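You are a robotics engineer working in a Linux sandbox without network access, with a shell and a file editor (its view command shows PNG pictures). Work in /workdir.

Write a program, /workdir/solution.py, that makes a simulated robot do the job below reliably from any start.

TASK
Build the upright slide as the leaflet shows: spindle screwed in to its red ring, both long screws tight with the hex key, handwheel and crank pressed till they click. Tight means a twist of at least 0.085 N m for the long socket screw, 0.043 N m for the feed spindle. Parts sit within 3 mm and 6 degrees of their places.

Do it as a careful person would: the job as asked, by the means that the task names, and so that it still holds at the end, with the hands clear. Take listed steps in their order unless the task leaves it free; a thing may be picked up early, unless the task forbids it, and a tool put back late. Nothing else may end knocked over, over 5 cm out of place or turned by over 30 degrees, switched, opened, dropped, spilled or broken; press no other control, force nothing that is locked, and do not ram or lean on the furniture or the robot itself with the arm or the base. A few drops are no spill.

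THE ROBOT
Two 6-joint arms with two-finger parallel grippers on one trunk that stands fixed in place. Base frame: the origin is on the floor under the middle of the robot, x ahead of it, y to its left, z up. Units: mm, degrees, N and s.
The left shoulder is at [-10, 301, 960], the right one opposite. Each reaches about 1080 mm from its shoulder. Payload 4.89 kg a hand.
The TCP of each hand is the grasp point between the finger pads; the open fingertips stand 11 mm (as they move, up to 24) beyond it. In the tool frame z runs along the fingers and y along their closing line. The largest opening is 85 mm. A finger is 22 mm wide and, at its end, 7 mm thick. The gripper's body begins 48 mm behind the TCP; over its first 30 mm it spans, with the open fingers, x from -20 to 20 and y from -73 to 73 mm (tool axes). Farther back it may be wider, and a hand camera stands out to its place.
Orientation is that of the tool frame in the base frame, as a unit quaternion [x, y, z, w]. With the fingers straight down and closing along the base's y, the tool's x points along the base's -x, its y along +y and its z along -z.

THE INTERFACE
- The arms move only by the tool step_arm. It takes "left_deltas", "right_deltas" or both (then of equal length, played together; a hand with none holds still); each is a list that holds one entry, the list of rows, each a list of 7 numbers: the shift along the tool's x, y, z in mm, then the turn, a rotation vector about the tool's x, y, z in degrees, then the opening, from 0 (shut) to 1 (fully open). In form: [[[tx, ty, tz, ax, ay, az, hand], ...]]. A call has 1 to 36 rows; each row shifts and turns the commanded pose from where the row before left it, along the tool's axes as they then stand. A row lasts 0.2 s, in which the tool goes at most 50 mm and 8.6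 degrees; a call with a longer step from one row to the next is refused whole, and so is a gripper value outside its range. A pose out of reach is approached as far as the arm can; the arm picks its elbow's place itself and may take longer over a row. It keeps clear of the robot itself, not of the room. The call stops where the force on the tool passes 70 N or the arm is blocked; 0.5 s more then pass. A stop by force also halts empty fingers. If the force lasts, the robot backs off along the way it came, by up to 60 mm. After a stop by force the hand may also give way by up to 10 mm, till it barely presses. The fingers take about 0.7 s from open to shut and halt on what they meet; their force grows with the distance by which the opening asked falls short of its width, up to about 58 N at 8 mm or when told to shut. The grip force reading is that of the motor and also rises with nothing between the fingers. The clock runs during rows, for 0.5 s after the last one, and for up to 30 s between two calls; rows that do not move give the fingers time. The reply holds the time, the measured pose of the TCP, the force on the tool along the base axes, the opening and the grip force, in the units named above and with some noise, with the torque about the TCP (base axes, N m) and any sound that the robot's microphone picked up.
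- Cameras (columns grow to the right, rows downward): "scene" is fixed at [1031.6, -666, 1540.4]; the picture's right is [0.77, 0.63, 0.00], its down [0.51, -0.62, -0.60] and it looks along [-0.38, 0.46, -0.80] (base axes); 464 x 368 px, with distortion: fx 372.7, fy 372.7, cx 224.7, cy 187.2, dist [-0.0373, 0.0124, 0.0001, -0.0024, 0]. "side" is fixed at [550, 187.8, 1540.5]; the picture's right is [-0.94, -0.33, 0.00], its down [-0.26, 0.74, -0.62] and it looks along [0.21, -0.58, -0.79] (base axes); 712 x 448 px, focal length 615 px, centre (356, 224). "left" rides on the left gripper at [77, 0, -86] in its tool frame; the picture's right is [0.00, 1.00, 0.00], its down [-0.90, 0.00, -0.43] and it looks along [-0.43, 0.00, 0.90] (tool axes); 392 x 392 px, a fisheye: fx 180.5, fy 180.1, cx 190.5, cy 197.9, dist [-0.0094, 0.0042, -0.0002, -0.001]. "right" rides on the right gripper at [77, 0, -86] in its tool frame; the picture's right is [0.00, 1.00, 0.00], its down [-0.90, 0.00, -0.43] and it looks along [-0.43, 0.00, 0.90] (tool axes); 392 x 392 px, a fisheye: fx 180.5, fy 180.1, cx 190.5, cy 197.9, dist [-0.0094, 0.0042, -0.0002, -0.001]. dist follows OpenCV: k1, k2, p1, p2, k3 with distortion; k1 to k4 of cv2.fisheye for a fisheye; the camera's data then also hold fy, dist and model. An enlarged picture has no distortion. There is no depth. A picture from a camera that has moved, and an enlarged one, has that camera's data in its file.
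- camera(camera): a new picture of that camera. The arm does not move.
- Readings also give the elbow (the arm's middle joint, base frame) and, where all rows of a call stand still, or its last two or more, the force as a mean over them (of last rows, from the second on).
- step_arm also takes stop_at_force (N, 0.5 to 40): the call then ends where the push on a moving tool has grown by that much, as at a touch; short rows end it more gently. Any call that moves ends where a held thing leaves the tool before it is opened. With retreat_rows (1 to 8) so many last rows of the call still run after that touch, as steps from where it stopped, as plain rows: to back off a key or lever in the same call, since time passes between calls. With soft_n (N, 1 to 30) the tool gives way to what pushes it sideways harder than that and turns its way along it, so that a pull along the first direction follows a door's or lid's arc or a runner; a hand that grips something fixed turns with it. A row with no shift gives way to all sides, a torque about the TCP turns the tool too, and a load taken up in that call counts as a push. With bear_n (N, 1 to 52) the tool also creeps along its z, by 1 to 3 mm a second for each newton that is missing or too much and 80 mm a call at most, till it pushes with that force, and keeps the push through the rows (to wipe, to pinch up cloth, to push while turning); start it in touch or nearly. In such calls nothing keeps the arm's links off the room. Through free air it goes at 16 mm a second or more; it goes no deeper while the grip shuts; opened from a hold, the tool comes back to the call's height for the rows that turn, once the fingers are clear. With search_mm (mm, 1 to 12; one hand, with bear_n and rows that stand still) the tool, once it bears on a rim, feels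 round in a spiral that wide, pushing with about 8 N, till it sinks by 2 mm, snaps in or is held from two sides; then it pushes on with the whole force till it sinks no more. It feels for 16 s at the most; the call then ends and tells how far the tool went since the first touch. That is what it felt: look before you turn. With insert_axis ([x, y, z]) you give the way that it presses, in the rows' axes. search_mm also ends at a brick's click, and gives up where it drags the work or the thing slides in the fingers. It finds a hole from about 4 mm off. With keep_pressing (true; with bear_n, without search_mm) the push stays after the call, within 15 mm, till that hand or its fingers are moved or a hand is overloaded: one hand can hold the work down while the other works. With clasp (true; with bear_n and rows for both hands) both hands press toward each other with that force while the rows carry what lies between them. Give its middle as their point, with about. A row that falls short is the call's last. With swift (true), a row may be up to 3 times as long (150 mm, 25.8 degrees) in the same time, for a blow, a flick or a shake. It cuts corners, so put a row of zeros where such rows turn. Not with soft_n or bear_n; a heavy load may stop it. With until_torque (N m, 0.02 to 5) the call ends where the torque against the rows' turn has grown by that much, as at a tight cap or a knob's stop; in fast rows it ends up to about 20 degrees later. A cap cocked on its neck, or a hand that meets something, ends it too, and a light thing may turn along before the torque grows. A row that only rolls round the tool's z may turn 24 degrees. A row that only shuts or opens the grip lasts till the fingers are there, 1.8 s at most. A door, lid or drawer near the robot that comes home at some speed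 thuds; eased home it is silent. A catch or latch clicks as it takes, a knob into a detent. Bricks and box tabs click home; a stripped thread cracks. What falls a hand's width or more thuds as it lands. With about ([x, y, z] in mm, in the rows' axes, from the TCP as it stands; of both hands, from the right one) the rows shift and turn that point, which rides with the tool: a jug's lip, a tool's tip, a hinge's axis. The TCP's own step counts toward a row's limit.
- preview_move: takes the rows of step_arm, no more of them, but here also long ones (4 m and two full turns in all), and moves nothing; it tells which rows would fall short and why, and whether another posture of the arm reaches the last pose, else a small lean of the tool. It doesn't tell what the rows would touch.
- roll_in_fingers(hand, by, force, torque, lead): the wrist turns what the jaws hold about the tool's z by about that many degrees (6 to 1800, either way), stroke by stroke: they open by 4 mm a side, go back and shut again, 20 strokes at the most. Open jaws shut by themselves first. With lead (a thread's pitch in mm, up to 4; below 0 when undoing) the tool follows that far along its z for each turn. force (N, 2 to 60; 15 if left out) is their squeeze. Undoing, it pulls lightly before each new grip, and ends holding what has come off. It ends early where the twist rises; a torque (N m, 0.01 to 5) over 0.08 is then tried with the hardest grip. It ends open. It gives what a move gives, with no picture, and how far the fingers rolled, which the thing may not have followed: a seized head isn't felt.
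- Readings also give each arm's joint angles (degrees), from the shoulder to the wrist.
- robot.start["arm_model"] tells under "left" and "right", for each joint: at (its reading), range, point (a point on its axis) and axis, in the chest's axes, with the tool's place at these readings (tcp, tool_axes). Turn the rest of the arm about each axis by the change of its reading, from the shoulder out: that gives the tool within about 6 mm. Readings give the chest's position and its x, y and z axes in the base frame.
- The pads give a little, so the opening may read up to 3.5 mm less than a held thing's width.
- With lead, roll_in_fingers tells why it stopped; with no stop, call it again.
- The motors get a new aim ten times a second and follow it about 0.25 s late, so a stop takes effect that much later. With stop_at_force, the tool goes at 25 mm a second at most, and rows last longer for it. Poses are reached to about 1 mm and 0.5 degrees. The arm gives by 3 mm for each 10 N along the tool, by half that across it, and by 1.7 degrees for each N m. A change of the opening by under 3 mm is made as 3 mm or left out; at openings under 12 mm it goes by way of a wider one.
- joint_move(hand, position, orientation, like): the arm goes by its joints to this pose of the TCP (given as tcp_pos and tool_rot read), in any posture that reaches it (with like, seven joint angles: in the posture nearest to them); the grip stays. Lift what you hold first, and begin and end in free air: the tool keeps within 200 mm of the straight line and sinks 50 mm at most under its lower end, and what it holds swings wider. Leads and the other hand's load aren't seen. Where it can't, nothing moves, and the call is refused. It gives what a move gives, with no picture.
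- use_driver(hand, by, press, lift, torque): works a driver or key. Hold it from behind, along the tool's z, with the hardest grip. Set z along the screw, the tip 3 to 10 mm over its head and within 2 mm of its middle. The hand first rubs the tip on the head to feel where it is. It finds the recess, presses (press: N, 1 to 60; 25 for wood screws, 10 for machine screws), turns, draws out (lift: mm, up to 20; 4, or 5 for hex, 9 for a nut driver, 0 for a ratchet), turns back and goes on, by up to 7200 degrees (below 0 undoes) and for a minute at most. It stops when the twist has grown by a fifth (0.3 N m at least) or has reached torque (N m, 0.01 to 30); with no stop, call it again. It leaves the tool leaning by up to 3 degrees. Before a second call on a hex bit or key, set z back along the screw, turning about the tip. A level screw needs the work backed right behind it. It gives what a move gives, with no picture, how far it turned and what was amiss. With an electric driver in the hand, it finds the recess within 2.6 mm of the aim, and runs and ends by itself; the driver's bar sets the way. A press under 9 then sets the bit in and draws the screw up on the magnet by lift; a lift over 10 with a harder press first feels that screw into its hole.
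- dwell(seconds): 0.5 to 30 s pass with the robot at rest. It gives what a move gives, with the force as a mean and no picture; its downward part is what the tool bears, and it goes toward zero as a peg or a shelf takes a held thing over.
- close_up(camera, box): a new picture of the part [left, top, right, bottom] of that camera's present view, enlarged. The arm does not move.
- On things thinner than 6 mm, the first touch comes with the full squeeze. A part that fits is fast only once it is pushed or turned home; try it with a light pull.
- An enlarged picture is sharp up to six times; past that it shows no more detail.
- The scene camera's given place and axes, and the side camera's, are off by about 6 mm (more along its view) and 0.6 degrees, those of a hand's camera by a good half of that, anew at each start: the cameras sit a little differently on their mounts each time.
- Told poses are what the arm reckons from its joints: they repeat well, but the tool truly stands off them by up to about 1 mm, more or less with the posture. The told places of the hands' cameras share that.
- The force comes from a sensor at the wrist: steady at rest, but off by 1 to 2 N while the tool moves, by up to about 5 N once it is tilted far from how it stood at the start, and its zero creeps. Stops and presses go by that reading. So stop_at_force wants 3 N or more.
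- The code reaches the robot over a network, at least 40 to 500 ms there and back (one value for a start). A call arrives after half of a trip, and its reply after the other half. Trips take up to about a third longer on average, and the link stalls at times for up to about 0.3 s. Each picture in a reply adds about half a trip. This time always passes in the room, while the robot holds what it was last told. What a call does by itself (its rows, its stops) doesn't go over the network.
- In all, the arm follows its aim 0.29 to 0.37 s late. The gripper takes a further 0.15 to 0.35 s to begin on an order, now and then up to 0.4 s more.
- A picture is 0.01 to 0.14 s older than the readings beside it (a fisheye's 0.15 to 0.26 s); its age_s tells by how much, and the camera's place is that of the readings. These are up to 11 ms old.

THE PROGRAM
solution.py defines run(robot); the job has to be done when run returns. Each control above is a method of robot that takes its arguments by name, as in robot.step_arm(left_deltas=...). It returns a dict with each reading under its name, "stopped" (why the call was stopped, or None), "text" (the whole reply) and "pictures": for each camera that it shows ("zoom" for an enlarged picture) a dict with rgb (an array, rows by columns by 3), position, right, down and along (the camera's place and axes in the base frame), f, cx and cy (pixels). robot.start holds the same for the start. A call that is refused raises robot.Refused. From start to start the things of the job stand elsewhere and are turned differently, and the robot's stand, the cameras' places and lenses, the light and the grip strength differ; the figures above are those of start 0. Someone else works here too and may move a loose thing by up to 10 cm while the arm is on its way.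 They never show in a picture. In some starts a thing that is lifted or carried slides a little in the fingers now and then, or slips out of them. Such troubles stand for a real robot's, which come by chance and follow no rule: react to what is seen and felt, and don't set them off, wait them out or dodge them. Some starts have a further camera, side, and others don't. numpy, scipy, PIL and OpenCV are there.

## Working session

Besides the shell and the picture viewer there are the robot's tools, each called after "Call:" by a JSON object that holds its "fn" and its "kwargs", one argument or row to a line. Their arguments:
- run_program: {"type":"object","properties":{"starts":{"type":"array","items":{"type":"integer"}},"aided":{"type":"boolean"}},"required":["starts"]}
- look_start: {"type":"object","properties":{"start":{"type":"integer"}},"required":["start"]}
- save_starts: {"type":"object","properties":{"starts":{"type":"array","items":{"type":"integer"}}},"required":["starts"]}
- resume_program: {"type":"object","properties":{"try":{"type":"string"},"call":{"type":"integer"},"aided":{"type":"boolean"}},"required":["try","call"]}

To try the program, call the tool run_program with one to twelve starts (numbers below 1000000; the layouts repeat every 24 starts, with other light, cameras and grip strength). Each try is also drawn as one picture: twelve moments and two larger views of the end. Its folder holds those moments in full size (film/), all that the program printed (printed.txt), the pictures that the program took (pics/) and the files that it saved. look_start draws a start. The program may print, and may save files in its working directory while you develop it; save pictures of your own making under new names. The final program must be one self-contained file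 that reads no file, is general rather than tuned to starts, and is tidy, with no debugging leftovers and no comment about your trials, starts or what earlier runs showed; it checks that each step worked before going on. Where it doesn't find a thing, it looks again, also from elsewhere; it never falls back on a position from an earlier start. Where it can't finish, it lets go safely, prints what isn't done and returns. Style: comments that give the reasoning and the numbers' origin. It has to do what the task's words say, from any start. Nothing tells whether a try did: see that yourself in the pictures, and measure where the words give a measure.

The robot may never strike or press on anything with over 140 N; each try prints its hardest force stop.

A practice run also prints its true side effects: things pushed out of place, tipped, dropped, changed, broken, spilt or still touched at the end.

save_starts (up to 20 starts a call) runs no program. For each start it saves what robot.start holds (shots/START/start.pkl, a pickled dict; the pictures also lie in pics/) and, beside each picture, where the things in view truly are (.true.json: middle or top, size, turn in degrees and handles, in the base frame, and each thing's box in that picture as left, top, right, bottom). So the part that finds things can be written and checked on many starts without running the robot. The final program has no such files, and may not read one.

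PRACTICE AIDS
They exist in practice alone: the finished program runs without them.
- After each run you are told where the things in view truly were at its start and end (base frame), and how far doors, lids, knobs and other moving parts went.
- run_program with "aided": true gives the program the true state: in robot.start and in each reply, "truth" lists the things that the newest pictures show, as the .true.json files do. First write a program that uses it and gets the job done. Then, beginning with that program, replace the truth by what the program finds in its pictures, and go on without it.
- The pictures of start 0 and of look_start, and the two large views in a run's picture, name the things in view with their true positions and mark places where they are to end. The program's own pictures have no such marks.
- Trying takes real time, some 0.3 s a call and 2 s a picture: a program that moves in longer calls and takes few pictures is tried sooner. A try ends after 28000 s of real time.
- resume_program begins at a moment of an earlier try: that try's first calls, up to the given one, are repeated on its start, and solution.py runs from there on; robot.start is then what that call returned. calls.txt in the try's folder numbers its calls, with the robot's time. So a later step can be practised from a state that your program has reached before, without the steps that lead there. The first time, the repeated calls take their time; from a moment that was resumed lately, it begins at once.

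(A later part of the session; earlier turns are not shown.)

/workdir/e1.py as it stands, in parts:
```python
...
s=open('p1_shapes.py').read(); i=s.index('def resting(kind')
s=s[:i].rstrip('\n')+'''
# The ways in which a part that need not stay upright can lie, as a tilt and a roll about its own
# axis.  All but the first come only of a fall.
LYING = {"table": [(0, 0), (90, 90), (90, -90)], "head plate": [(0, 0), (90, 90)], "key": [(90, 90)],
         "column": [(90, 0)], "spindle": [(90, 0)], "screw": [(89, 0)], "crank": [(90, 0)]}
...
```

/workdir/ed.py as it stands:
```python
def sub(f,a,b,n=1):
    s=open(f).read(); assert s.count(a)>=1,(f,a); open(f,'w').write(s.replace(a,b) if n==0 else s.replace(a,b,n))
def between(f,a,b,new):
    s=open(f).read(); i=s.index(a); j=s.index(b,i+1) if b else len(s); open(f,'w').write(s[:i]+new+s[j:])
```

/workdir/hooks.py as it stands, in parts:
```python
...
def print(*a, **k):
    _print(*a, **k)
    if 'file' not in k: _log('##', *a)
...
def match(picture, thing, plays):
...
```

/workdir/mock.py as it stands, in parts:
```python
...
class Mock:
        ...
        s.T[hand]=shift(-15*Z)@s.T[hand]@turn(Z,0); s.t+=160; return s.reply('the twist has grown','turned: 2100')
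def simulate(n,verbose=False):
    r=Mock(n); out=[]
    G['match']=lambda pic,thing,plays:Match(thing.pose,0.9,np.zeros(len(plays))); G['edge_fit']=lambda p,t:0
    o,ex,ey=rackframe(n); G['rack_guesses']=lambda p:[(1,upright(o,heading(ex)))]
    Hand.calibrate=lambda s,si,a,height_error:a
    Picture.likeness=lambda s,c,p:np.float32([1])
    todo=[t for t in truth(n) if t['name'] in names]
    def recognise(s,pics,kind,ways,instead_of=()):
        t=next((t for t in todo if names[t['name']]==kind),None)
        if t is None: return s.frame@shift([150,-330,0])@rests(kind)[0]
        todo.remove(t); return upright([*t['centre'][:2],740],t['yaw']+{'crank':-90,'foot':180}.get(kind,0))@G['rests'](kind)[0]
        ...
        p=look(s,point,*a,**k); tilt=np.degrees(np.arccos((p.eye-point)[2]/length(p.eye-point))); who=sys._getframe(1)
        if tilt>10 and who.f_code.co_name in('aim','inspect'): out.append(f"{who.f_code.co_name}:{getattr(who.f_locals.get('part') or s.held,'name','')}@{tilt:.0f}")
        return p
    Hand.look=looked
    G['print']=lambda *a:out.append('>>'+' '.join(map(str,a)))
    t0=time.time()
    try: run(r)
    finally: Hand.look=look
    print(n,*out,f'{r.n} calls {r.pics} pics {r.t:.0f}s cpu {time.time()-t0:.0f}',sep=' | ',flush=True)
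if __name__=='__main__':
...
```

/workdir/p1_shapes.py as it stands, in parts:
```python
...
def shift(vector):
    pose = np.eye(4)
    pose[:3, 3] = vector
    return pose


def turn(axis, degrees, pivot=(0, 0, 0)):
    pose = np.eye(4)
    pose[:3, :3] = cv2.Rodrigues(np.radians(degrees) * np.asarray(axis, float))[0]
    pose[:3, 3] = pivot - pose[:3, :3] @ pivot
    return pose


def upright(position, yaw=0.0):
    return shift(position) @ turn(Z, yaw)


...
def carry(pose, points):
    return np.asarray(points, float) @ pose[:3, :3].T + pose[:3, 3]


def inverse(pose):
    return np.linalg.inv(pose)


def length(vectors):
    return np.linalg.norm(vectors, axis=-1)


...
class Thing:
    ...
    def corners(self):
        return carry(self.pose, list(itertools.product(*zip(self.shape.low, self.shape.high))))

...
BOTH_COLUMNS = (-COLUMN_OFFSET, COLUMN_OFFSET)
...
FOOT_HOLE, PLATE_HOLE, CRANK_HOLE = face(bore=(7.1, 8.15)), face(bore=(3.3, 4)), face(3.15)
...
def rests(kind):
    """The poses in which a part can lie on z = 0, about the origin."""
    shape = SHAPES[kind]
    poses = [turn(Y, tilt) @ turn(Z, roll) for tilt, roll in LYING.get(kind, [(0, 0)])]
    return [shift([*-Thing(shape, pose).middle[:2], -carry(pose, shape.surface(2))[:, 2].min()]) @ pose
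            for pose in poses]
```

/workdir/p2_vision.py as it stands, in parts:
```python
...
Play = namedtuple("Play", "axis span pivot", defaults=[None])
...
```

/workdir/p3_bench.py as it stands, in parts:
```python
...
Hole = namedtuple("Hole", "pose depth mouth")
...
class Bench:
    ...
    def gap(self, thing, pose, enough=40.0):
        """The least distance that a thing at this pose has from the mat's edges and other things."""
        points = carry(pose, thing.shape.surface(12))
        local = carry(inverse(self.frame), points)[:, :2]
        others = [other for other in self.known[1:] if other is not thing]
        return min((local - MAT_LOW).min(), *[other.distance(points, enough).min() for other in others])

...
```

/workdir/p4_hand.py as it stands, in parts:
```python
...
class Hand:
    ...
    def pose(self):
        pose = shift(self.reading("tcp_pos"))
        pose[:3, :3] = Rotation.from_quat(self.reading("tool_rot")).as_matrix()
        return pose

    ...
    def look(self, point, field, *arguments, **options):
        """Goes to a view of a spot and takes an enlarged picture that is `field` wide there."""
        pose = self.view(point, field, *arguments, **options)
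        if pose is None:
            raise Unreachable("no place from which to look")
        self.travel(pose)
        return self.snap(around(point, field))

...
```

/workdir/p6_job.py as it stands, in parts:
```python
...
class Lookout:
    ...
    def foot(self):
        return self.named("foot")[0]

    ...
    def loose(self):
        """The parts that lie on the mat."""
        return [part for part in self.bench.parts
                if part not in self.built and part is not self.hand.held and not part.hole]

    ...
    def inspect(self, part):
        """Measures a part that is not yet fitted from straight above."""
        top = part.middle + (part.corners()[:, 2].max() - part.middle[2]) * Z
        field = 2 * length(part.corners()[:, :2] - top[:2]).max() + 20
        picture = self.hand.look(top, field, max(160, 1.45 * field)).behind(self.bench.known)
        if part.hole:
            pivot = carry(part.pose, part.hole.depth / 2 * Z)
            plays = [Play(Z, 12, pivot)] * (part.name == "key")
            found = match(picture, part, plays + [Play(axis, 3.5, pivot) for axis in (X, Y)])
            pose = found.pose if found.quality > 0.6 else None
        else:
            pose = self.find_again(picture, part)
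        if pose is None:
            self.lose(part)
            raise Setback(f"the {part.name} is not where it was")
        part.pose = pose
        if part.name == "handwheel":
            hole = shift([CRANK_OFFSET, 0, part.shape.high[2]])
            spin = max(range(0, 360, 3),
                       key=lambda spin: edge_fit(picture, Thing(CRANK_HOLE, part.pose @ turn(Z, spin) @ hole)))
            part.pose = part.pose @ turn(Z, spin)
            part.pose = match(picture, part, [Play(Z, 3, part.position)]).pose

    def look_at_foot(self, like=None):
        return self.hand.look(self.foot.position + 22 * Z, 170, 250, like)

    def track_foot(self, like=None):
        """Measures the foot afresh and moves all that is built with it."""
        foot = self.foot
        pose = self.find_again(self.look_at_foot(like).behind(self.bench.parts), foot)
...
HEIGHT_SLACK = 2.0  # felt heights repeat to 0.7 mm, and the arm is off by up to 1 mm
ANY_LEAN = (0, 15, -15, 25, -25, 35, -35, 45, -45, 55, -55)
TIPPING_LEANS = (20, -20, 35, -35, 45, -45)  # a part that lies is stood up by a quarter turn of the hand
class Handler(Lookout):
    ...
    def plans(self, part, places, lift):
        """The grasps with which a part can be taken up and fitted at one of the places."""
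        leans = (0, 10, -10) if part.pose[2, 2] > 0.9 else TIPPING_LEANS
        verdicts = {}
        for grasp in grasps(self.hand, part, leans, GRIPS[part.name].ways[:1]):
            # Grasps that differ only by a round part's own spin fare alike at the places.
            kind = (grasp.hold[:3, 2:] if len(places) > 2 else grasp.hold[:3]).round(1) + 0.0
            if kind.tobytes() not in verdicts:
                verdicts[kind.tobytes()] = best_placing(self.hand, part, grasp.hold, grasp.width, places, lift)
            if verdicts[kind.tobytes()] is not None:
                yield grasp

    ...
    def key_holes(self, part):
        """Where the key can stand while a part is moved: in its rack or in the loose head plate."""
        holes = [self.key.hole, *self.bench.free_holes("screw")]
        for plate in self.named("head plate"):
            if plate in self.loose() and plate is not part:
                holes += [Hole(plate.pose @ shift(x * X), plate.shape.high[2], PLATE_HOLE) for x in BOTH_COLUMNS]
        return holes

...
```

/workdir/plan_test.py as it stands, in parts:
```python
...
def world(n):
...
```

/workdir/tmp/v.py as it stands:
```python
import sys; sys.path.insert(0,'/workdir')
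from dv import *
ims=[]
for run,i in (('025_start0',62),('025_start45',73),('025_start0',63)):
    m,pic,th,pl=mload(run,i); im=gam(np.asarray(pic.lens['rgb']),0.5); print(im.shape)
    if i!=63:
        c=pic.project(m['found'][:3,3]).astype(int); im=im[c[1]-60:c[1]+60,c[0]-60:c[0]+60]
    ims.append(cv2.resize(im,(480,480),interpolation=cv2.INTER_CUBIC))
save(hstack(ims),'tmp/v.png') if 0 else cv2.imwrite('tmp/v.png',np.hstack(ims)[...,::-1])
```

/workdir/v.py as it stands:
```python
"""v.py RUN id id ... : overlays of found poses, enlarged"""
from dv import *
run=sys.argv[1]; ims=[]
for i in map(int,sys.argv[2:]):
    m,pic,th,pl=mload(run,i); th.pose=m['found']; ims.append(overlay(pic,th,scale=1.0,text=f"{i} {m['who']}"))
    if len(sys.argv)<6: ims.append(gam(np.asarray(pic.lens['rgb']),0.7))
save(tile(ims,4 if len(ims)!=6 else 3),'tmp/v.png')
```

```bash
cd /workdir; grep -n -B6 -A5 "## *setback" runs/038_start111/log.txt runs/038_start105/log.txt | sed -e 's/^runs.038_start//' -e 's/.log.txt//' | cut -c1-230 | head -70
```

```text
111-416-[1359.2|640]   match104 find_again collar q0.96 [-0.08  0.07] [ 830.1  -293.85  741.18] truth graduated collar [-0.1  -0.15 -1.08] tilt 0
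111-417-[1368.0|645]   settle [  0.1   -0.35 -15.11] 0.26 [-0.2   0.85 -0.61] 0.26 [-0.5  -0.15 -0.41] 0.26 [-0.3  -0.15  0.49] 0.26
111-418-[1370.8|646]     step_arm {'stop_at_force': 6} [830.3, -293.7, 765.5] F [0.3, -0.6, 0.4] T [0.13, 0.03, 0.04] w 39.6 
111-419-[1373.6|648] pick ('collar', '[ 830.1  -293.85  765.79] z[-0. -0. -1.] yaw -160', 40, 'w', 26.0, 'hold', '[-0.21  0.   24.32] z[-0. -0. -1.] yaw -160') cpu 0.0
111-420-[1375.7|649]     step_arm {} [830.1, -293.9, 932.8] F [-0.6, -0.4, -0.1] T [0.11, -0.07, 0.0] w 0.0 stopped in row 4 (right hand): the held thing left the tool; the comma
111-421-[1375.7|649] look RAISED the collar left the fingers
111:422:[1375.7|649] ##   setback: the collar left the fingers
111-423-[1378.0|651] look tilt 0 dist 160 f 832 cpu 0.2
111-424-[1378.0|651]   match105 find_again collar q0.95 [0.16 4.01] [ 830.26 -289.85  741.18] truth graduated collar [-0.26 -0.15 -1.08] tilt 0
111-425-[1386.2|656]   settle [ -0.14   0.65 -15.11] 0.17 [-0.54 -0.05  0.29] 0.17 [ 0.36 -0.35  0.19] 0.17
111-426-[1389.0|657]     step_arm {'stop_at_force': 6} [830.8, -289.8, 765.6] F [-0.2, -0.2, 0.6] T [0.06, -0.02, 0.03] w 40.0 
111-427-[1392.0|659] pick ('collar', '[ 830.26 -289.85  765.79] z[-0. -0. -1.] yaw -160', 40, 'w', 24.9, 'hold', '[ 0.35  0.   24.32] z[ 0. -0. -1.] yaw -160') cpu 0.0
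--
111-476-[1516.8|733] look tilt 0 dist 320 f 422 cpu 0.2
111-477-[1519.2|735] look tilt 0 dist 320 f 422 cpu 0.2
111-478-[1521.4|737] look tilt 0 dist 319 f 423 cpu 0.2
111-479-[1523.6|739] look tilt 0 dist 320 f 426 cpu 0.2
111-480-[1525.3|740]     step_arm {} [926.4, -319.9, 953.3] F [-1.1, 1.3, -0.2] T [-0.18, -0.14, -0.04] w 0.0 stopped in row 4 (right hand): the held thing left the tool; the comma heard: thud
111-481-[1525.3|740] look RAISED the crank left the fingers
111:482:[1525.3|740] ##   setback: the crank left the fingers
111-483-[1527.8|742] look tilt 0 dist 190 f 993 cpu 0.2
111-484-[1527.8|742]   match120 find_again crank q0.22 [ 0.36 -1.56  1.51] [ 872.39 -209.23  747.52] 
111-485-[1527.8|742]   match121 find_again face q0.23 [-0.38  2.66  2.1 ] [ 868.81 -243.79  747.52] 
111-486-[1527.8|742]   match122 find_again crank q0.23 [  0.2   -5.78 -13.73] [ 868.21 -224.48  747.52] 
111-487-[1527.8|742]   match123 find_again face q0.22 [ 1.05 -2.45 17.53] [ 864.14 -228.45  747.52] 
111:488:[1527.8|742] ##   setback: the crank is not where it was
111-489-[1532.6|745] look tilt 0 dist 320 f 396 cpu 0.2
111-490-[1534.8|747] look tilt 0 dist 320 f 392 cpu 0.2
111-491-[1537.8|749] look tilt 8 dist 321 f 368 cpu 0.2
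111-492-[1540.1|751] look tilt 0 dist 319 f 422 cpu 0.2
111-493-[1542.3|753] look tilt 0 dist 320 f 422 cpu 0.2
--
105-189-[ 690.6|293]   match44 find_again head plate q0.94 [ 0.36 -0.81 -0.02] [ 798.71 -509.73  740.53] truth head plate [ 0.29  0.73 -0.53] tilt 0
105-190-[ 702.1|299]   settle [  0.11   0.17 -14.98] 0.50 [-0.59 -0.13 -0.28] 0.50 [-0.59 -0.23  0.22] 0.50 [-0.09 -0.43  0.02] 0.50
105-191-[ 704.8|300]     step_arm {'stop_at_force': 6} [798.7, -509.1, 764.7] F [0.3, -0.3, 0.5] T [0.05, 0.01, 0.01] w 45.8 
105-192-[ 708.1|302] pick ('head plate', '[ 798.71 -509.73  764.62] z[-0. -0. -1.] yaw -97', 46, 'w', 31.8, 'hold', '[-0.66  0.   24.36] z[ 0.01 -0.01 -1.  ] yaw -180') cpu 0.1
105-193-[ 709.7|303]     step_arm {} [798.3, -509.3, 823.8] F [-0.4, 0.1, -0.3] T [-0.01, -0.06, -0.02] w 0.0 stopped in row 2 (right hand): the held thing left the tool; the comma
105-194-[ 709.7|303] look RAISED the head plate left the fingers
105:195:[ 709.7|303] ##   setback: the head plate left the fingers
105-196-[ 713.3|305] look tilt 0 dist 160 f 481 cpu 0.2
105-197-[ 713.3|305]   match45 find_again head plate q0.94 [-0.47 -0.5   0.31] [ 798.21 -509.42  740.53] truth head plate [-0.21  0.42 -0.53] tilt 0
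105-198-[ 723.2|310]   settle [ -0.09   0.38 -14.48] 0.30 [-0.19 -0.82  0.12] 0.30 [-0.09 -0.02 -0.18] 0.30
105-199-[ 726.2|311]     step_arm {'stop_at_force': 6} [798.3, -509.4, 764.4] F [0.1, 0.0, 0.5] T [0.0, -0.02, 0.0] w 46.5 
105-200-[ 729.3|313] pick ('head plate', '[ 798.21 -509.42  764.62] z[-0. -0. -1.] yaw -98', 46, 'w', 31.8, 'hold', '[ 0.1  -0.   23.97] z[-0.  0. -1.] yaw 180') cpu 0.0
```

```bash
cd /workdir; sed -n 440,530p runs/038_start111/log.txt | grep -v "look tilt" | cut -c1-230; grep -h "left the tool" runs/0[23]*/log.txt | cut -c1-200
```

```text
[1421.2|677]   match109 find_again handwheel q0.93 [ 0.22 -0.14] [ 819.45 -377.17  741.18] truth slide handwheel [-0.45 -0.83 -1.18] tilt 0
[1421.2|677]   match110 inspect handwheel q1.00 [-0.41] [ 819.45 -377.17  741.18] truth slide handwheel [-0.45 -0.83 -1.18] tilt 0
[1433.7|684]   settle [ -0.35  -0.07 -14.47] 0.41 [ 0.85 -0.27 -0.17] 0.51 [-0.55  0.03  0.23] 0.33 [-0.45  0.03 -0.17] 0.33
[1436.7|685]     step_arm {'stop_at_force': 6} [819.8, -377.3, 762.5] F [0.0, -0.2, 0.6] T [0.06, 0.0, 0.04] w 67.5 
[1440.2|687] pick ('handwheel', '[ 819.45 -377.17  762.93] z[ 0. -0. -1.] yaw -50', 68, 'w', 53.7, 'hold', '[ 0.47 -0.   21.22] z[-0.01  0.   -1.  ] yaw 172') cpu 0.1
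[1446.7|690]   match111 find_again foot q0.91 [ 0.77  0.61 -0.98] [ 895.14 -430.13  741.18] truth slide foot [-0.14 -0.87 -1.18] tilt 0
[1448.8|692]   match112 aim face q1.00 [-0.93 -0.33] [ 894.21 -430.46  877.18] 
[1450.7|694]   match113 hold handwheel q0.95 [-0.1  -0.05 -0.22 -0.35 -0.14] [ 894.19 -429.79  905.53] truth slide handwheel [-0.21 -1.11 -1.52] tilt 1
[1450.7|694] measure_hold (True, '[ 0.08 -0.03 21.08] z[-0. -0. -1.] yaw 172') cpu 0.7
[1454.9|696]   settle [  0.03  -0.62 -15.34] 0.58 [-0.32  0.18  0.76] 0.25 [0.08 0.28 0.16] 0.25
[1457.7|697]     step_arm {'stop_at_force': 8, 'soft_n': 3} [894.4, -430.4, 900.8] F [-0.3, -0.1, 1.6] T [0.09, 0.0, 0.03] w 53.7 stopped in row 12 (right hand): the force on the tool changed by as mu
[1457.7|697] lower_onto ('miss', array([0.36, 0.04, 0.34])) cpu 0.7
[1462.3|700] attempt ('=======', 'fit', [('handwheel', 0)], True) cpu 3.1
[1466.0|702]   settle [0.11 0.44 0.38] 0.25
[1469.3|703]     step_arm {'stop_at_force': 5} [894.2, -430.6, 918.7] F [-0.2, -0.6, 1.8] T [0.11, -0.02, 0.04] w 0.0 stopped in row 13 (right hand): the force on the tool changed by as mu
[1469.3|703] touch 0.4184482286763114 cpu 0.0
[1472.0|704]     step_arm {'bear_n': 25} [894.2, -430.3, 917.4] F [-3.6, 0.1, 24.8] T [0.05, 0.16, 0.03] w 0.0  heard: snap
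[1473.3|705] attempt ('=======', 'press', [], True) cpu 0.0
[1477.9|708]   match114 find_again crank q0.87 [-0.22  0.03  0.85] [ 874.05 -210.76  747.52] truth crank handle [-0.16 -0.66 -1.52] tilt 90
[1477.9|708]   match115 find_again face q0.61 [-0.1  -1.21 -5.22] [ 865.06 -251.98  747.52] 
[1477.9|708]   match116 find_again crank q0.88 [-0.22  0.03  0.84] [ 874.05 -210.77  747.52] truth crank handle [-0.16 -0.66 -1.52] tilt 90
[1477.9|708]   match117 find_again face q0.53 [-0.16 -1.57 -6.85] [ 864.69 -253.62  747.52] 
[1488.9|714]   settle [  0.18   0.26 -14.89] 0.47 [-0.12 -0.84  0.41] 0.47 [-0.12 -0.74  0.31] 0.47 [-0.02 -0.34  0.21] 0.47
[1491.7|715]     step_arm {'stop_at_force': 6} [867.3, -240.2, 768.3] F [-0.2, -1.5, 0.5] T [0.23, -0.01, 0.05] w 26.8 
[1494.5|717] pick ('crank', '[ 867.48 -240.44  767.91] z[ 0.07  0.33 -0.94] yaw 78', 27, 'w', 12.8, 'hold', '[-21.48   0.    29.71] z[ 0.94 -0.   -0.34] yaw -179') cpu 0.0
[1498.6|720]   match118 find_again foot q0.77 [-0.09  0.02  0.14] [ 895.16 -429.99  741.18] truth slide foot [-0.16 -1.01 -1.18] tilt 0
[1498.6|720]   match119 find_again foot q0.78 [-0.09  0.02  0.11] [ 895.16 -430.02  741.18] truth slide foot [-0.16 -0.98 -1.18] tilt 0
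[1525.3|740]     step_arm {} [926.4, -319.9, 953.3] F [-1.1, 1.3, -0.2] T [-0.18, -0.14, -0.04] w 0.0 stopped in row 4 (right hand): the held thing left the tool; the comma heard: thud
[1525.3|740] look RAISED the crank left the fingers
[1525.3|740] ##   setback: the crank left the fingers
[1527.8|742]   match120 find_again crank q0.22 [ 0.36 -1.56  1.51] [ 872.39 -209.23  747.52] 
[1527.8|742]   match121 find_again face q0.23 [-0.38  2.66  2.1 ] [ 868.81 -243.79  747.52] 
[1527.8|742]   match122 find_again crank q0.23 [  0.2   -5.78 -13.73] [ 868.21 -224.48  747.52] 
[1527.8|742]   match123 find_again face q0.22 [ 1.05 -2.45 17.53] [ 864.14 -228.45  747.52] 
[1527.8|742] ##   setback: the crank is not where it was
[1558.1|767] survey [('crank', [869.0, -281.0, 748.0])] cpu 4.7
[1564.7|770]   match124 find_again crank q0.89 [-1.1  -0.38  0.37] [ 885.11 -288.23  747.52] truth crank handle [ 0.25 -0.28 -0.52] tilt 90
[1564.7|770]   match125 find_again face q0.71 [-0.93 -6.01  2.96] [ 846.73 -270.67  747.52] 
[1564.7|770]   match126 find_again crank q0.89 [-1.13 -0.38  0.37] [ 885.1  -288.24  747.52] truth crank handle [ 0.25 -0.28 -0.52] tilt 90
[1564.7|770]   match127 find_again face q0.71 [-0.96 -6.01  2.97] [ 846.73 -270.66  747.52] 
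[1576.2|775]   settle [ -0.12  -0.45 -14.99] 0.24 [-0.22 -0.25 -0.09] 0.24
[1579.2|776]     step_arm {'stop_at_force': 6} [857.3, -275.1, 768.1] F [-1.3, 1.1, 0.3] T [-0.14, -0.15, 0.0] w 26.8 
[1582.0|778] pick ('crank', '[ 857.48 -275.55  767.91] z[ 0.31 -0.14 -0.94] yaw -25', 27, 'w', 12.8, 'hold', '[-21.96  -0.    29.76] z[ 0.94 -0.   -0.34] yaw -180') cpu 0.1
[1588.8|781]   match128 find_again foot q0.76 [-0.79 -0.3   0.11] [ 894.84 -430.01  741.18] truth slide foot [ 0.16 -0.99 -1.18] tilt 0
[1588.8|781]   match129 find_again foot q0.75 [-0.8  -0.32  0.07] [ 894.81 -430.05  741.18] truth slide foot [ 0.19 -0.95 -1.18] tilt 0
[1590.9|783]   match130 aim face q0.98 [-0.16 -0.14] [ 890.73 -448.74  894.18] 
[1590.9|784]   match131 hold crank q0.77 [ 0.1   0.04  0.    1.33 -0.63 -0.04] [ 843.38 -363.36  916.74] truth crank handle [ 0.1  -0.23 -1.37] tilt 70
[1590.9|784] measure_hold (True, '[-22.36  -0.05  30.33] z[ 0.93 -0.   -0.36] yaw -180') cpu 0.5
[1596.8|788]   match132 seat crank q0.79 [0.78] [ 891.34 -448.83  910.88] truth crank handle [ 0.63 -1.17 -0.88] tilt 1
[1596.8|788] measure_hold (True, '[-23.08  -0.05  30.61] z[ 0.93 -0.   -0.36] yaw -180') cpu 0.2
[1604.0|792]   settle [ -0.57   0.19 -13.72] 0.23 [ 0.33 -0.11  0.08] 0.23 [ 0.33 -0.21 -0.12] 0.23 [ 0.33 -0.21 -0.32] 0.23 [-0.67 -0.01 -0.02] 0.23
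[1606.7|793]     step_arm {'stop_at_force': 8, 'soft_n': 3} [879.4, -431.3, 919.5] F [-2.7, 3.5, -1.4] T [-0.6, -0.41, 0.06] w 12.8 stopped in row 11 (right hand): the force on the tool changed by as mu
[1606.7|793] lower_onto ('miss', array([-0.04,  0.28, -0.05])) cpu 0.9
[1611.3|796] attempt ('=======', 'fit', [('crank', 19.0)], True) cpu 11.9
[1617.0|799]   settle [-0.07  0.26 -0.42] 0.16
[1620.3|800]     step_arm {'stop_at_force': 5} [890.9, -448.9, 946.6] F [-0.3, -0.3, 1.8] T [0.08, -0.05, 0.03] w 0.0 stopped in row 14 (right hand): the force on the tool changed by as mu
[1620.3|800] touch 0.5184482286762204 cpu 0.1
[1623.0|801]     step_arm {'bear_n': 25} [891.0, -449.3, 945.0] F [-1.9, -0.8, 24.5] T [0.13, 0.02, 0.04] w 0.0  heard: snap
[1624.4|802] attempt ('=======', 'press', [], True) cpu 0.1
[1626.3|803] attempt ('=======', 'clear_hands', [], True) cpu 0.0
[1626.3|803] ## The upright slide is built.
[1132.8|478]     step_arm {} [822.4, -22.8, 920.3] F [0.3, 0.5, -0.3] T [-0.08, 0.03, -0.05] w 0.0 stopped in row 6 (right hand): the held thing left the tool; the comma
[ 709.7|303]     step_arm {} [798.3, -509.3, 823.8] F [-0.4, 0.1, -0.3] T [-0.01, -0.06, -0.02] w 0.0 stopped in row 2 (right hand): the held thing left the tool; the comma
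[1375.7|649]     step_arm {} [830.1, -293.9, 932.8] F [-0.6, -0.4, -0.1] T [0.11, -0.07, 0.0] w 0.0 stopped in row 4 (right hand): the held thing left the tool; the comma
[1525.3|740]     step_arm {} [926.4, -319.9, 953.3] F [-1.1, 1.3, -0.2] T [-0.18, -0.14, -0.04] w 0.0 stopped in row 4 (right hand): the held thing left the tool; the comma heard: thud
```

```bash
cd /workdir; for k in foot table "head plate" crank collar handwheel "thrust ring" "buffer ring"; do echo "$k: $(grep -h "\(find_again\|track_foot\|inspect\) $k q" runs/030_*/log.txt runs/038_*/log.txt | sed -e 's/.* q\([01]\.[0-9]*\).*/\1/' | sort -n | head -28 | tr '\n' ' ')"; done; grep -c "look tilt . dist 3[12]" runs/038_*/log.txt; cat stats.py | head -30
```

```text
foot: 0.30 0.59 0.60 0.73 0.73 0.75 0.75 0.76 0.76 0.76 0.77 0.77 0.77 0.78 0.78 0.82 0.82 0.83 0.83 0.83 0.83 0.83 0.84 0.85 0.85 0.90 0.91 0.92 
table: 0.13 0.17 0.27 0.96 0.96 0.97 0.97 0.97 0.97 0.97 0.97 0.97 0.97 0.97 0.97 0.97 0.98 0.98 0.98 0.99 
head plate: 0.89 0.89 0.90 0.91 0.91 0.91 0.92 0.92 0.92 0.93 0.93 0.93 0.93 0.93 0.94 0.94 0.95 0.95 
crank: 0.22 0.23 0.86 0.87 0.87 0.87 0.87 0.88 0.88 0.88 0.88 0.89 0.89 0.89 0.89 0.89 0.89 0.89 0.89 0.89 0.89 0.89 0.89 0.90 0.90 0.90 0.90 0.90 
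collar: 0.90 0.93 0.94 0.94 0.95 0.95 0.95 0.95 0.96 0.96 0.96 0.96 0.96 0.97 0.97 
handwheel: 0.90 0.91 0.91 0.92 0.93 0.93 0.93 0.94 0.94 0.96 0.97 0.97 0.98 0.99 0.99 0.99 1.00 1.00 
thrust ring: 0.94 0.94 0.94 0.95 0.96 0.96 0.97 0.97 0.97 0.97 0.98 0.98 0.98 0.99 0.99 0.99 0.99 0.99 1.00 1.00 1.00 1.00 1.00 
buffer ring: 0.17 0.94 0.95 0.95 0.96 0.96 0.97 0.97 0.97 0.97 0.97 0.97 0.97 0.97 0.97 0.98 0.98 0.98 0.98 0.98 0.98 0.98 0.98 0.99 0.99 0.99 1.00 1.00 
runs/038_start105/log.txt:12
runs/038_start106/log.txt:12
runs/038_start108/log.txt:12
runs/038_start111/log.txt:33
runs/038_start117/log.txt:24
runs/038_start99/log.txt:12
import re,sys,glob,collections,numpy as np
D=collections.defaultdict(list)
for run in sys.argv[1:]:
    for l in open(run+'/log.txt'):
        m=re.search(r'match(\d+) (\w+) (.+?) q([\d.]+) ',l)
        if not m: continue
        t=re.search(r'truth [a-z ]+\[([^\]]*)\]',l); e=np.array(t.group(1).split(),float) if t else None
        D[m.group(2),m.group(3)].append((float(m.group(4)),None if e is None else np.hypot(*e[:2]),run[-11:].replace('_start',':')+'#'+m.group(1)))
for k in sorted(D):
    v=sorted(D[k],key=lambda x:x[0]); e=[x for x in v if x[1] is not None]; worst=max(e,key=lambda x:x[1]) if e else None
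    print(*k,len(v),'q',*[f'{x[0]:.2f}' for x in v[:3]],'med',f'{v[len(v)//2][0]:.2f}',v[0][2],*(['| err med %.1f max %.1f'%(np.median([x[1] for x in e]),worst[1]),worst[2],'q%.2f'%worst[0]] if e else []))
```

```bash
cd /workdir; python3 stats.py runs/038_* 2>&1 | cut -c1-200; cat dv.py | head -60; cat lay.py | head -40
```

```text
aim face 109 q 0.67 0.68 0.71 med 0.91 38:111#77
find_again buffer ring 13 q 0.94 0.95 0.95 med 0.98 38:111#24 | err med 0.5 max 1.8 38:108#6 q1.00
find_again collar 11 q 0.94 0.94 0.95 med 0.96 38:106#82 | err med 0.3 max 1.0 38:106#82 q0.94
find_again crank 24 q 0.22 0.23 0.87 med 0.89 38:111#120 | err med 0.5 max 1.2 38:105#105 q0.91
find_again face 35 q 0.14 0.22 0.23 med 0.65 38:117#28
find_again foot 99 q 0.59 0.60 0.75 med 0.98 38:106#97 | err med 0.8 max 5.3 38:106#97 q0.59
find_again handwheel 5 q 0.91 0.92 0.93 med 0.93 038:99#93 | err med 0.6 max 0.9 38:111#109 q0.93
find_again head plate 9 q 0.89 0.89 0.90 med 0.92 038:99#44 | err med 0.7 max 1.1 038:99#44 q0.89
find_again table 11 q 0.13 0.27 0.96 med 0.97 38:117#27 | err med 0.6 max 0.8 38:117#31 q0.99
find_again thrust ring 11 q 0.94 0.94 0.96 med 0.98 38:106#33 | err med 0.6 max 1.5 38:108#8 q0.98
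fit_racks face 12 q 0.84 0.86 0.86 med 0.87 38:108#1
hold buffer ring 13 q 0.91 0.91 0.92 med 0.93 38:106#17 | err med 0.5 max 1.4 38:108#7 q1.00
hold collar 6 q 0.83 0.89 0.91 med 0.93 038:99#92 | err med 0.6 max 1.1 038:99#92 q0.83
hold column 12 q 0.79 0.80 0.83 med 0.93 038:99#16 | err med 0.6 max 1.2 038:99#16 q0.79
hold crank 10 q 0.73 0.75 0.76 med 0.79 038:99#122 | err med 0.8 max 1.1 38:105#104 q0.90
hold foot 4 q 0.85 0.91 0.93 med 0.93 38:108#4 | err med 0.8 max 0.9 38:111#4 q0.91
hold handwheel 5 q 0.93 0.94 0.95 med 0.95 38:105#101 | err med 0.9 max 1.1 38:111#113 q0.95
hold head plate 8 q 0.83 0.86 0.88 med 0.91 038:99#43 | err med 0.8 max 1.5 38:111#64 q0.91
hold key 22 q 0.92 0.92 0.93 med 0.94 38:111#102 | err med 0.6 max 1.0 38:117#93 q0.93
hold screw 10 q 0.79 0.90 0.91 med 0.91 38:117#63 | err med 0.7 max 1.4 38:111#73 q0.94
hold spindle 6 q 0.85 0.87 0.88 med 0.90 038:99#35 | err med 0.7 max 1.0 38:105#37 q0.92
hold table 8 q 0.94 0.95 0.95 med 0.96 038:99#31 | err med 0.5 max 0.9 38:105#6 q0.96
hold thrust ring 7 q 0.94 0.95 0.95 med 0.95 38:106#37 | err med 0.4 max 1.2 38:111#59 q0.96
inspect column 12 q 0.83 0.84 0.84 med 0.87 038:99#13 | err med 0.4 max 0.8 38:108#9 q0.89
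inspect handwheel 5 q 0.97 0.98 0.99 med 0.99 038:99#94 | err med 0.6 max 0.9 38:111#110 q1.00
inspect key 13 q 0.85 0.89 0.97 med 0.98 38:108#45 | err med 0.7 max 3.8 38:108#45 q0.85
inspect screw 10 q 0.86 0.87 0.88 med 0.90 38:111#70 | err med 0.4 max 0.8 38:111#65 q0.89
inspect spindle 6 q 0.73 0.78 0.78 med 0.79 038:99#32 | err med 0.5 max 0.8 38:108#33 q0.78
seat column 12 q 0.75 0.75 0.83 med 0.91 38:111#18 | err med 0.5 max 1.1 38:111#18 q0.75
seat crank 5 q 0.72 0.74 0.75 med 0.75 038:99#123 | err med 1.0 max 1.3 38:111#132 q0.79
seat key 112 q 0.78 0.79 0.79 med 0.91 38:111#87 | err med 0.5 max 1.2 38:111#85 q0.87
seat screw 10 q 0.82 0.87 0.87 med 0.90 38:117#64 | err med 0.6 max 1.5 038:99#59 q0.87
seat spindle 6 q 0.82 0.85 0.88 med 0.90 38:108#37 | err med 0.4 max 0.8 038:99#36 q0.85
"""offline helpers: exec the parts, overlays"""
import sys, time, os
import tools
from tools import load, corr, hstack, vstack, gam, save, truth, rackframe, glob, json, pickle, Image
for f in ('p1_shapes.py','p2_vision.py','p3_bench.py','p4_hand.py','p5_grasp.py','p6_job.py'):
    if os.path.exists(f): exec(compile(open(f).read(),f,'exec'))
def overlay(pic,shape,pose,scale=1.5,g=0.7,text=None,crop=False):
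    o=Outline(pic,shape,pose,[Play(X,1)],np.zeros(1))
    im=cv2.resize(gam(np.asarray(pic.lens['rgb']),g),None,fx=scale,fy=scale,interpolation=cv2.INTER_CUBIC)
    if len(o.points):
        px,n,_=o.at(np.zeros(1)); st=pic.edge_strength(px,n,1)
        q=(px+0.5)*scale-0.5
        for p,s in zip(q,st):
            cv2.circle(im,tuple(np.round(p).astype(int)),0 if scale<2.5 else 1,(255,255,0) if s>0.25 else (255,0,255),-1)
        if crop:
            lo=np.maximum(q.min(0)-25,0).astype(int); hi=(q.max(0)+25).astype(int); im=im[lo[1]:hi[1],lo[0]:hi[0]].copy()
    if text: cv2.putText(im,text,(3,12),0,0.42,(255,255,255))
    return im
def tile(ims,cols): return vstack([hstack(ims[i:i+cols]) for i in range(0,len(ims),cols)])
def mshape(v):
    s=Shape(); s.__dict__.update(v); s.circles=[(*c,0)[:3] for c in s.circles]; return s
def mload(run,i):
    m=pickle.load(open(f'runs/{run}/m{i:03d}.pkl','rb'))
    pic=Picture(m['lens'],m['pose'],m['tool'],[Thing(mshape(s),p) for s,p in m['blockers']])
    return m,pic,Thing(mshape(m['shape']),m['start'],m['name']),[Play(*p) for p in m['plays']]
def overlay(pic,thing,scale=1.5,g=0.7,text=None,crop=False):
    o=Outline(pic,thing,[Play(X,1)],np.zeros(1))
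    im=cv2.resize(gam(np.asarray(pic.lens['rgb']),g),None,fx=scale,fy=scale,interpolation=cv2.INTER_CUBIC)
    if len(o.points):
        px,n,_=o.at(np.zeros(1)); st=pic.edge_strength(px,n,1); q=(px+0.5)*scale-0.5
        for p,s in zip(q,st): cv2.circle(im,tuple(np.round(p).astype(int)),0 if scale<2.5 else 1,(255,255,0) if s>0.25 else (255,0,255),-1)
        if crop:
            lo=np.maximum(q.min(0)-25,0).astype(int); hi=(q.max(0)+25).astype(int); im=im[lo[1]:hi[1],lo[0]:hi[0]].copy()
    if text: cv2.putText(im,text,(3,12),0,0.42,(255,255,255))
    return im
np.set_printoptions(precision=2,suppress=True,linewidth=200)
from plan_test import *
ims=[]
for n in map(int,sys.argv[1:]):
    j=world(n); b=j.bench; S=0.75; im=np.full((620,500,3),255,np.uint8)
    xs,ys=np.meshgrid(np.arange(500)/S-250,(250-np.arange(620)/S))
    P=carry(b.frame,np.stack([xs,ys,0*xs],-1))
    d=length((P-j.hand.shoulder)[...,:2])
    for r in (520,760,840,910): im[abs(d-r)<1]=(200,200,255)
    for z in (3,15,45,100):
        for t in b.known[1:]:
            m=t.distance(P+z*Z,2)<0; im[m]=(120,120,120) if not t.name else (0,120,0) if z<45 else (200,0,0)
    im[abs(xs+85)<1]=0
    for t in b.parts:
        q=carry(inverse(b.frame),t.middle); cv2.putText(im,t.name[:6],(int((q[0]+250)*S),int((250-q[1])*S)),0,0.35,(0,0,255))
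    cv2.putText(im,str(n),(5,20),0,0.7,0); ims.append(im)
cv2.imwrite('tmp/lay.png',np.hstack(ims))
```

```bash
cd /workdir; grep -n -A12 "match9[67] " runs/038_start106/log.txt | grep -v "look tilt" | cut -c1-220 | head -20; python3 v.py 038_start106 96 97; cat plan_test.py | head -30; grep -n "def rackframe" -A14 tools.py
```

```text
396:[1332.4|592]   match96 find_again foot q0.83 [-0.63 -1.03 -1.11] [717.27 413.93 740.98] truth slide foot [ 0.73  0.07 -0.98] tilt 0
397:[1332.4|592]   match97 find_again foot q0.59 [-0.49 -3.66  3.03] [714.64 418.07 740.98] truth slide foot [ 3.36 -4.07 -0.98] tilt 0
399-[1335.2|594]   match98 aim face q1.00 [0.78 0.34] [728.2  398.21 893.98] 
400-[1335.2|595]   match99 hold crank q0.79 [ 0.01 -0.    0.13 -1.01 -0.75 -0.22] [783.94 398.84 915.04] truth crank handle [-0.71  0.15 -0.57] tilt 70
401-[1335.2|595] measure_hold (True, '[20.76  0.13 30.2 ] z[-0.93 -0.   -0.36] yaw 0') cpu 0.6
402-[1340.1|597]   match100 seat crank q0.75 [-0.06] [728.27 398.46 911.98] truth crank handle [ 0.64 -0.51 -0.98] tilt 1
403-[1340.1|597] measure_hold (True, '[20.76  0.13 30.13] z[-0.93 -0.   -0.36] yaw 0') cpu 0.2
404-[1348.3|601]   settle [ -0.04  -0.28 -14.98] 0.39 [-0.04 -0.58 -0.28] 0.39 [ 0.16 -0.41 -0.38] 0.47 [ 0.26 -0.41  0.22] 0.47 [ 0.16 -0.08  0.12] 0.39
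405-[1351.2|602]     step_arm {'stop_at_force': 8, 'soft_n': 3} [707.5, 397.2, 917.1] F [-1.9, 0.3, 2.1] T [-0.03, 0.08, 0.07] w 12.8 stopped in row 11 (left hand): the force on the tool changed by as muc
406-[1351.2|602] lower_onto ('miss', array([ 0.09, -0.21,  0.02])) cpu 0.9
407-[1356.3|605] attempt ('=======', 'fit', [('crank', 19.0)], True) cpu 5.0
408-[1362.8|608]   settle [ 0.   -0.49 -0.32] 0.28
409-[1366.3|609]     step_arm {'stop_at_force': 5} [728.4, 398.7, 946.3] F [0.5, 0.1, 1.0] T [-0.01, 0.1, 0.0] w 0.0 stopped in row 14 (left hand): the force on the tool changed by as muc
"""plans all grasps offline from the true places"""
from dv import *
np.set_printoptions(precision=0,suppress=True)
names={'slide foot':'foot','red buffer ring':'buffer ring','slide table':'table','thrust ring':'thrust ring','head plate':'head plate','graduated collar':'collar','slide handwheel':'handwheel','crank handle':'crank'}
class R: pass
def setpose(h,T): h.reply=dict(h.reply); h.reply[h.name+'_tcp_pos']=T[:3,3]; h.reply[h.name+'_tool_rot']=Rotation.from_matrix(T[:3,:3]).as_quat()
def world(n):
    r=R(); r.start=pickle.load(open(f'shots/{n}/start.pkl','rb')); j=Job(r); o,ex,ey=rackframe(n); j.bench.set_frame(upright(o,heading(ex))); j.bench.unsurveyed=False
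    mid=carry(j.bench.frame,[*(MAT_LOW+MAT_HIGH)/2,0]); j.hand=min(j.hands,key=lambda h:length(h.shoulder-mid))
    for h in j.hands: h.travel=(lambda h:lambda goal:setpose(h,goal))(h)
    j.hand.other.park()
    for t in truth(n):
        if t['name'] in names:
            k=names[t['name']]; j.bench.parts.append(Thing(SHAPES[k],upright([*t['centre'][:2],740],t['yaw']+{'crank':-90,'foot':180}.get(k,0))@rests(k)[0],k))
    return j
if __name__=='__main__':
  for n in (map(int,sys.argv[1:]) if sys.argv[1:] else range(24)):
    j=world(n); out=[]; t0=time.time(); foot=j.foot; h=j.hand
    def lean(g): return round(np.degrees(np.arccos(-g.pose[2,2])))
    def pick(part,g): j.last=(part,g)
    def set_down(places):
        part,g=j.last; out.append(f'move {part.name} lean {lean(g)} w{g.width} by {length(places[0][:3,3]-part.position):.0f}'); part.pose=places[0]
    def rack(key,spins): out.append(f'turn key {spins[0]}'); key.pose=j.bench.free_hole(key)@turn(Z,spins[0])
    j.pick=pick; j.set_down=set_down; j.rack=rack; j.inspect=j.read_label=lambda p:None
    try: j.ready_foot()
    except Setback as e: out.append(f'!!! {e}'); j.built=[foot]
    for seat in [*COLUMN_SEATS,*RING_SEATS,TABLE_SEAT,SPINDLE_SEAT,THRUST_SEAT,PLATE_SEAT,*SCREW_SEATS,Seat('key',-24,136,136,[]),COLLAR_SEAT,WHEEL_SEAT,CRANK_SEAT]:
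        part=[p for p in j.named(seat.kind) if p not in j.built][0]; fall=RING_FALL*(seat.kind=='buffer ring')
        places=[foot.pose@upright([seat.x,0,seat.home+fall],s) for s in seat.spins]; lift=seat.entry-seat.home-fall+12
        try:
74:def rackframe(s):
75-    T=truth(s); c=[np.array(t['centre']) for t in T if t['name']=='guide column']
76-    ex=(c[1]-c[0]); ex/=np.linalg.norm(ex); ang=np.round(np.degrees(np.arctan2(ex[1],ex[0]))/45)*45
77-    ex=np.array([np.cos(np.radians(ang)),np.sin(np.radians(ang)),0]); ey=np.array([-ex[1],ex[0],0]); o=c[0].copy(); o[2]=740
78-    return o,ex,ey
```

View /workdir/tmp/v.png

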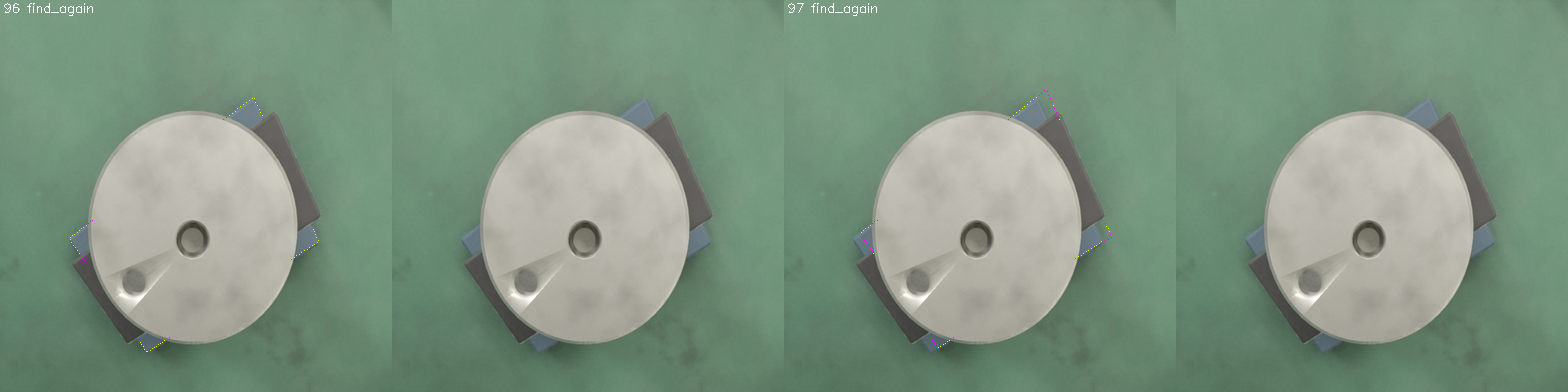

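```bash
cd /workdir; cat > e9.py <<'EOF'
from ed import *
f='p6_job.py'
sub(f,'''    def look_at_foot(self, like=None):
        return self.hand.look(self.foot.position + 22 * Z, 170, 250, like)
''','''    def look_at_foot(self, like=None):
        """A picture from high enough over the slide for its upper parts not to hide the foot."""
        top = self.foot.position + self.foot.shape.high * Z
        stack = max(part.corners()[:, 2].max() for part in self.built) - top[2]
        return self.hand.look(top, 170, 250 + stack * (stack > 110), like)
''')
sub(f,'''            found = match(picture, part, plays + [Play(axis, 3.5, pivot) for axis in (X, Y)])
''','''            lean = min(np.degrees(2 / part.hole.depth), 8)  # the holes are up to 2 mm too wide
            found = match(picture, part, plays + [Play(axis, lean, pivot) for axis in (X, Y)])
''')
sub(f,'''        leans = (0, 10, -10) if part.pose[2, 2] > 0.9 else TIPPING_LEANS
''','''        leans = FITTING_LEANS if part.pose[2, 2] > 0.9 else TIPPING_LEANS
        if part.hole and part is self.key:  # it can't be moved nearer first
            leans = FITTING_LEANS + (20, -20, 30, -30)
''')
sub(f,'''ANY_LEAN = (''','''FITTING_LEANS = (0, 10, -10)
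ANY_LEAN = (''')
sub(f,'''                holes += [Hole(plate.pose @ shift(x * X), plate.shape.high[2], PLATE_HOLE) for x in BOTH_COLUMNS]
''','''                poses = [plate.pose @ shift(x * X) for x in BOTH_COLUMNS]
                poses.sort(key=lambda pose: length(pose[:3, 3] - self.hand.shoulder))
                holes += [Hole(pose, plate.shape.high[2], PLATE_HOLE) for pose in poses]
''')
f='mock.py'
sub(f,'''def simulate(n,verbose=False):
    r=Mock(n); out=[]
''','''def fuzz(n,seed):
    from plan_test import world
    rng=np.random.default_rng(seed); j=world(n); b=j.bench; loose=[p for p in b.parts if not p.hole]; moved=[]
    for p in loose: p.pose=shift([*rng.uniform(-0.7,0.7,2),0])@p.pose
    for i in rng.permutation(len(loose))[:0 if seed<1000 else 3]:
        p=loose[i]
        for _ in range(200):
            d=rng.uniform(30,100)*upright((0,0,0),rng.uniform(0,360))[:3,0]; pose=shift(d)@turn(Z,rng.uniform(-180,180),p.middle)@p.pose
            m=p.middle+d; q=carry(inverse(b.frame),m)
            if b.gap(p,pose)>12 and q[0]<240 and -440<q[1]<130 and length((m-j.hand.shoulder)[:2])<1040: p.pose=pose; moved.append(p.name); break
    return [(p.name,p.pose) for p in loose],moved
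def simulate(n,verbose=False):
    seed=n; n=n%24
    r=Mock(n); out=[]; fuzzed=fuzz(n,seed)[0] if seed>=24 else None
''')
sub(f,'''        t=next((t for t in todo if''','''        if fuzzed is not None:
            t=next((t for t in fuzzed if t[0]==kind),None)
            if t is None: return s.frame@shift([150,-330,0])@rests(kind)[0]
            fuzzed[:]=[u for u in fuzzed if u is not t]; return t[1]
        t=next((t for t in todo if''')
sub(f,"print(n,*out,","print(seed,f'L{n}',*out,")
EOF
python3 e9.py; cat > t2.py <<'EOF'
from plan_test import *
rows=[]
for n in range(24):
    j=world(n)
    for p in j.bench.parts:
        if not p.hole: rows.append((length((p.middle-j.hand.shoulder)[:2]),*carry(inverse(j.bench.frame),p.middle)[:2],j.bench.gap(p,p.pose)))
R=np.array(rows); print(np.percentile(R,[0,2,10,50,90,98,100],axis=0))
EOF
python3 t2.py; (python3 mock.py 45 69 93 > tmp/a.txt 2>&1 & python3 mock.py 117 141 36 > tmp/b.txt 2>&1; wait; cat tmp/a.txt tmp/b.txt | cut -c1-420)
```

```text
[[ 401.  -78. -420.   -6.]
 [ 565.  -64. -388.    6.]
 [ 622.  -34. -326.   15.]
 [ 758.   72. -135.   34.]
 [ 907.  214.  114.   40.]
 [1010.  244.  136.   40.]
 [1059.  269.  143.   40.]]
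45 | L21 | move foot 15 | stand key [91. 68.  4.] | move collar 0 | move crank 0 | >>The upright slide is built. | 539 calls 110 pics 1287s cpu 86
69 | L21 | move foot 15 | stand key [91. 68.  4.] | move collar 0 | move crank 0 | >>The upright slide is built. | 539 calls 110 pics 1287s cpu 86
93 | L21 | move foot 15 | >>  setback: the collar is out of reach | >>  setback: the collar is out of reach | >>  setback: the collar is out of reach | >>  setback: the collar is out of reach | >>  setback: the collar is out of reach | >>  setback: the collar is out of reach | >>Not done: fitting the collar; fitting the handwheel; pressing the handwheel home; fitting the crank; pressing the crank home; clearing the h
117 | L21 | move foot 15 | >>  setback: the collar is out of reach | >>  setback: the collar is out of reach | >>  setback: the collar is out of reach | >>  setback: the collar is out of reach | >>  setback: the collar is out of reach | >>  setback: the collar is out of reach | >>Not done: fitting the collar; fitting the handwheel; pressing the handwheel home; fitting the crank; pressing the crank home; clearing the 
141 | L21 | move foot 15 | >>  setback: the collar is out of reach | >>  setback: the collar is out of reach | >>  setback: the collar is out of reach | >>  setback: the collar is out of reach | >>  setback: the collar is out of reach | >>  setback: the collar is out of reach | >>Not done: fitting the collar; fitting the handwheel; pressing the handwheel home; fitting the crank; pressing the crank home; clearing the 
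36 | L12 | move foot 0 | move buffer ring 45 | stand key [ 122. -374.    0.] | move thrust ring 25 | move head plate 15 | move crank 0 | >>The upright slide is built. | 573 calls 114 pics 1387s cpu 43
```

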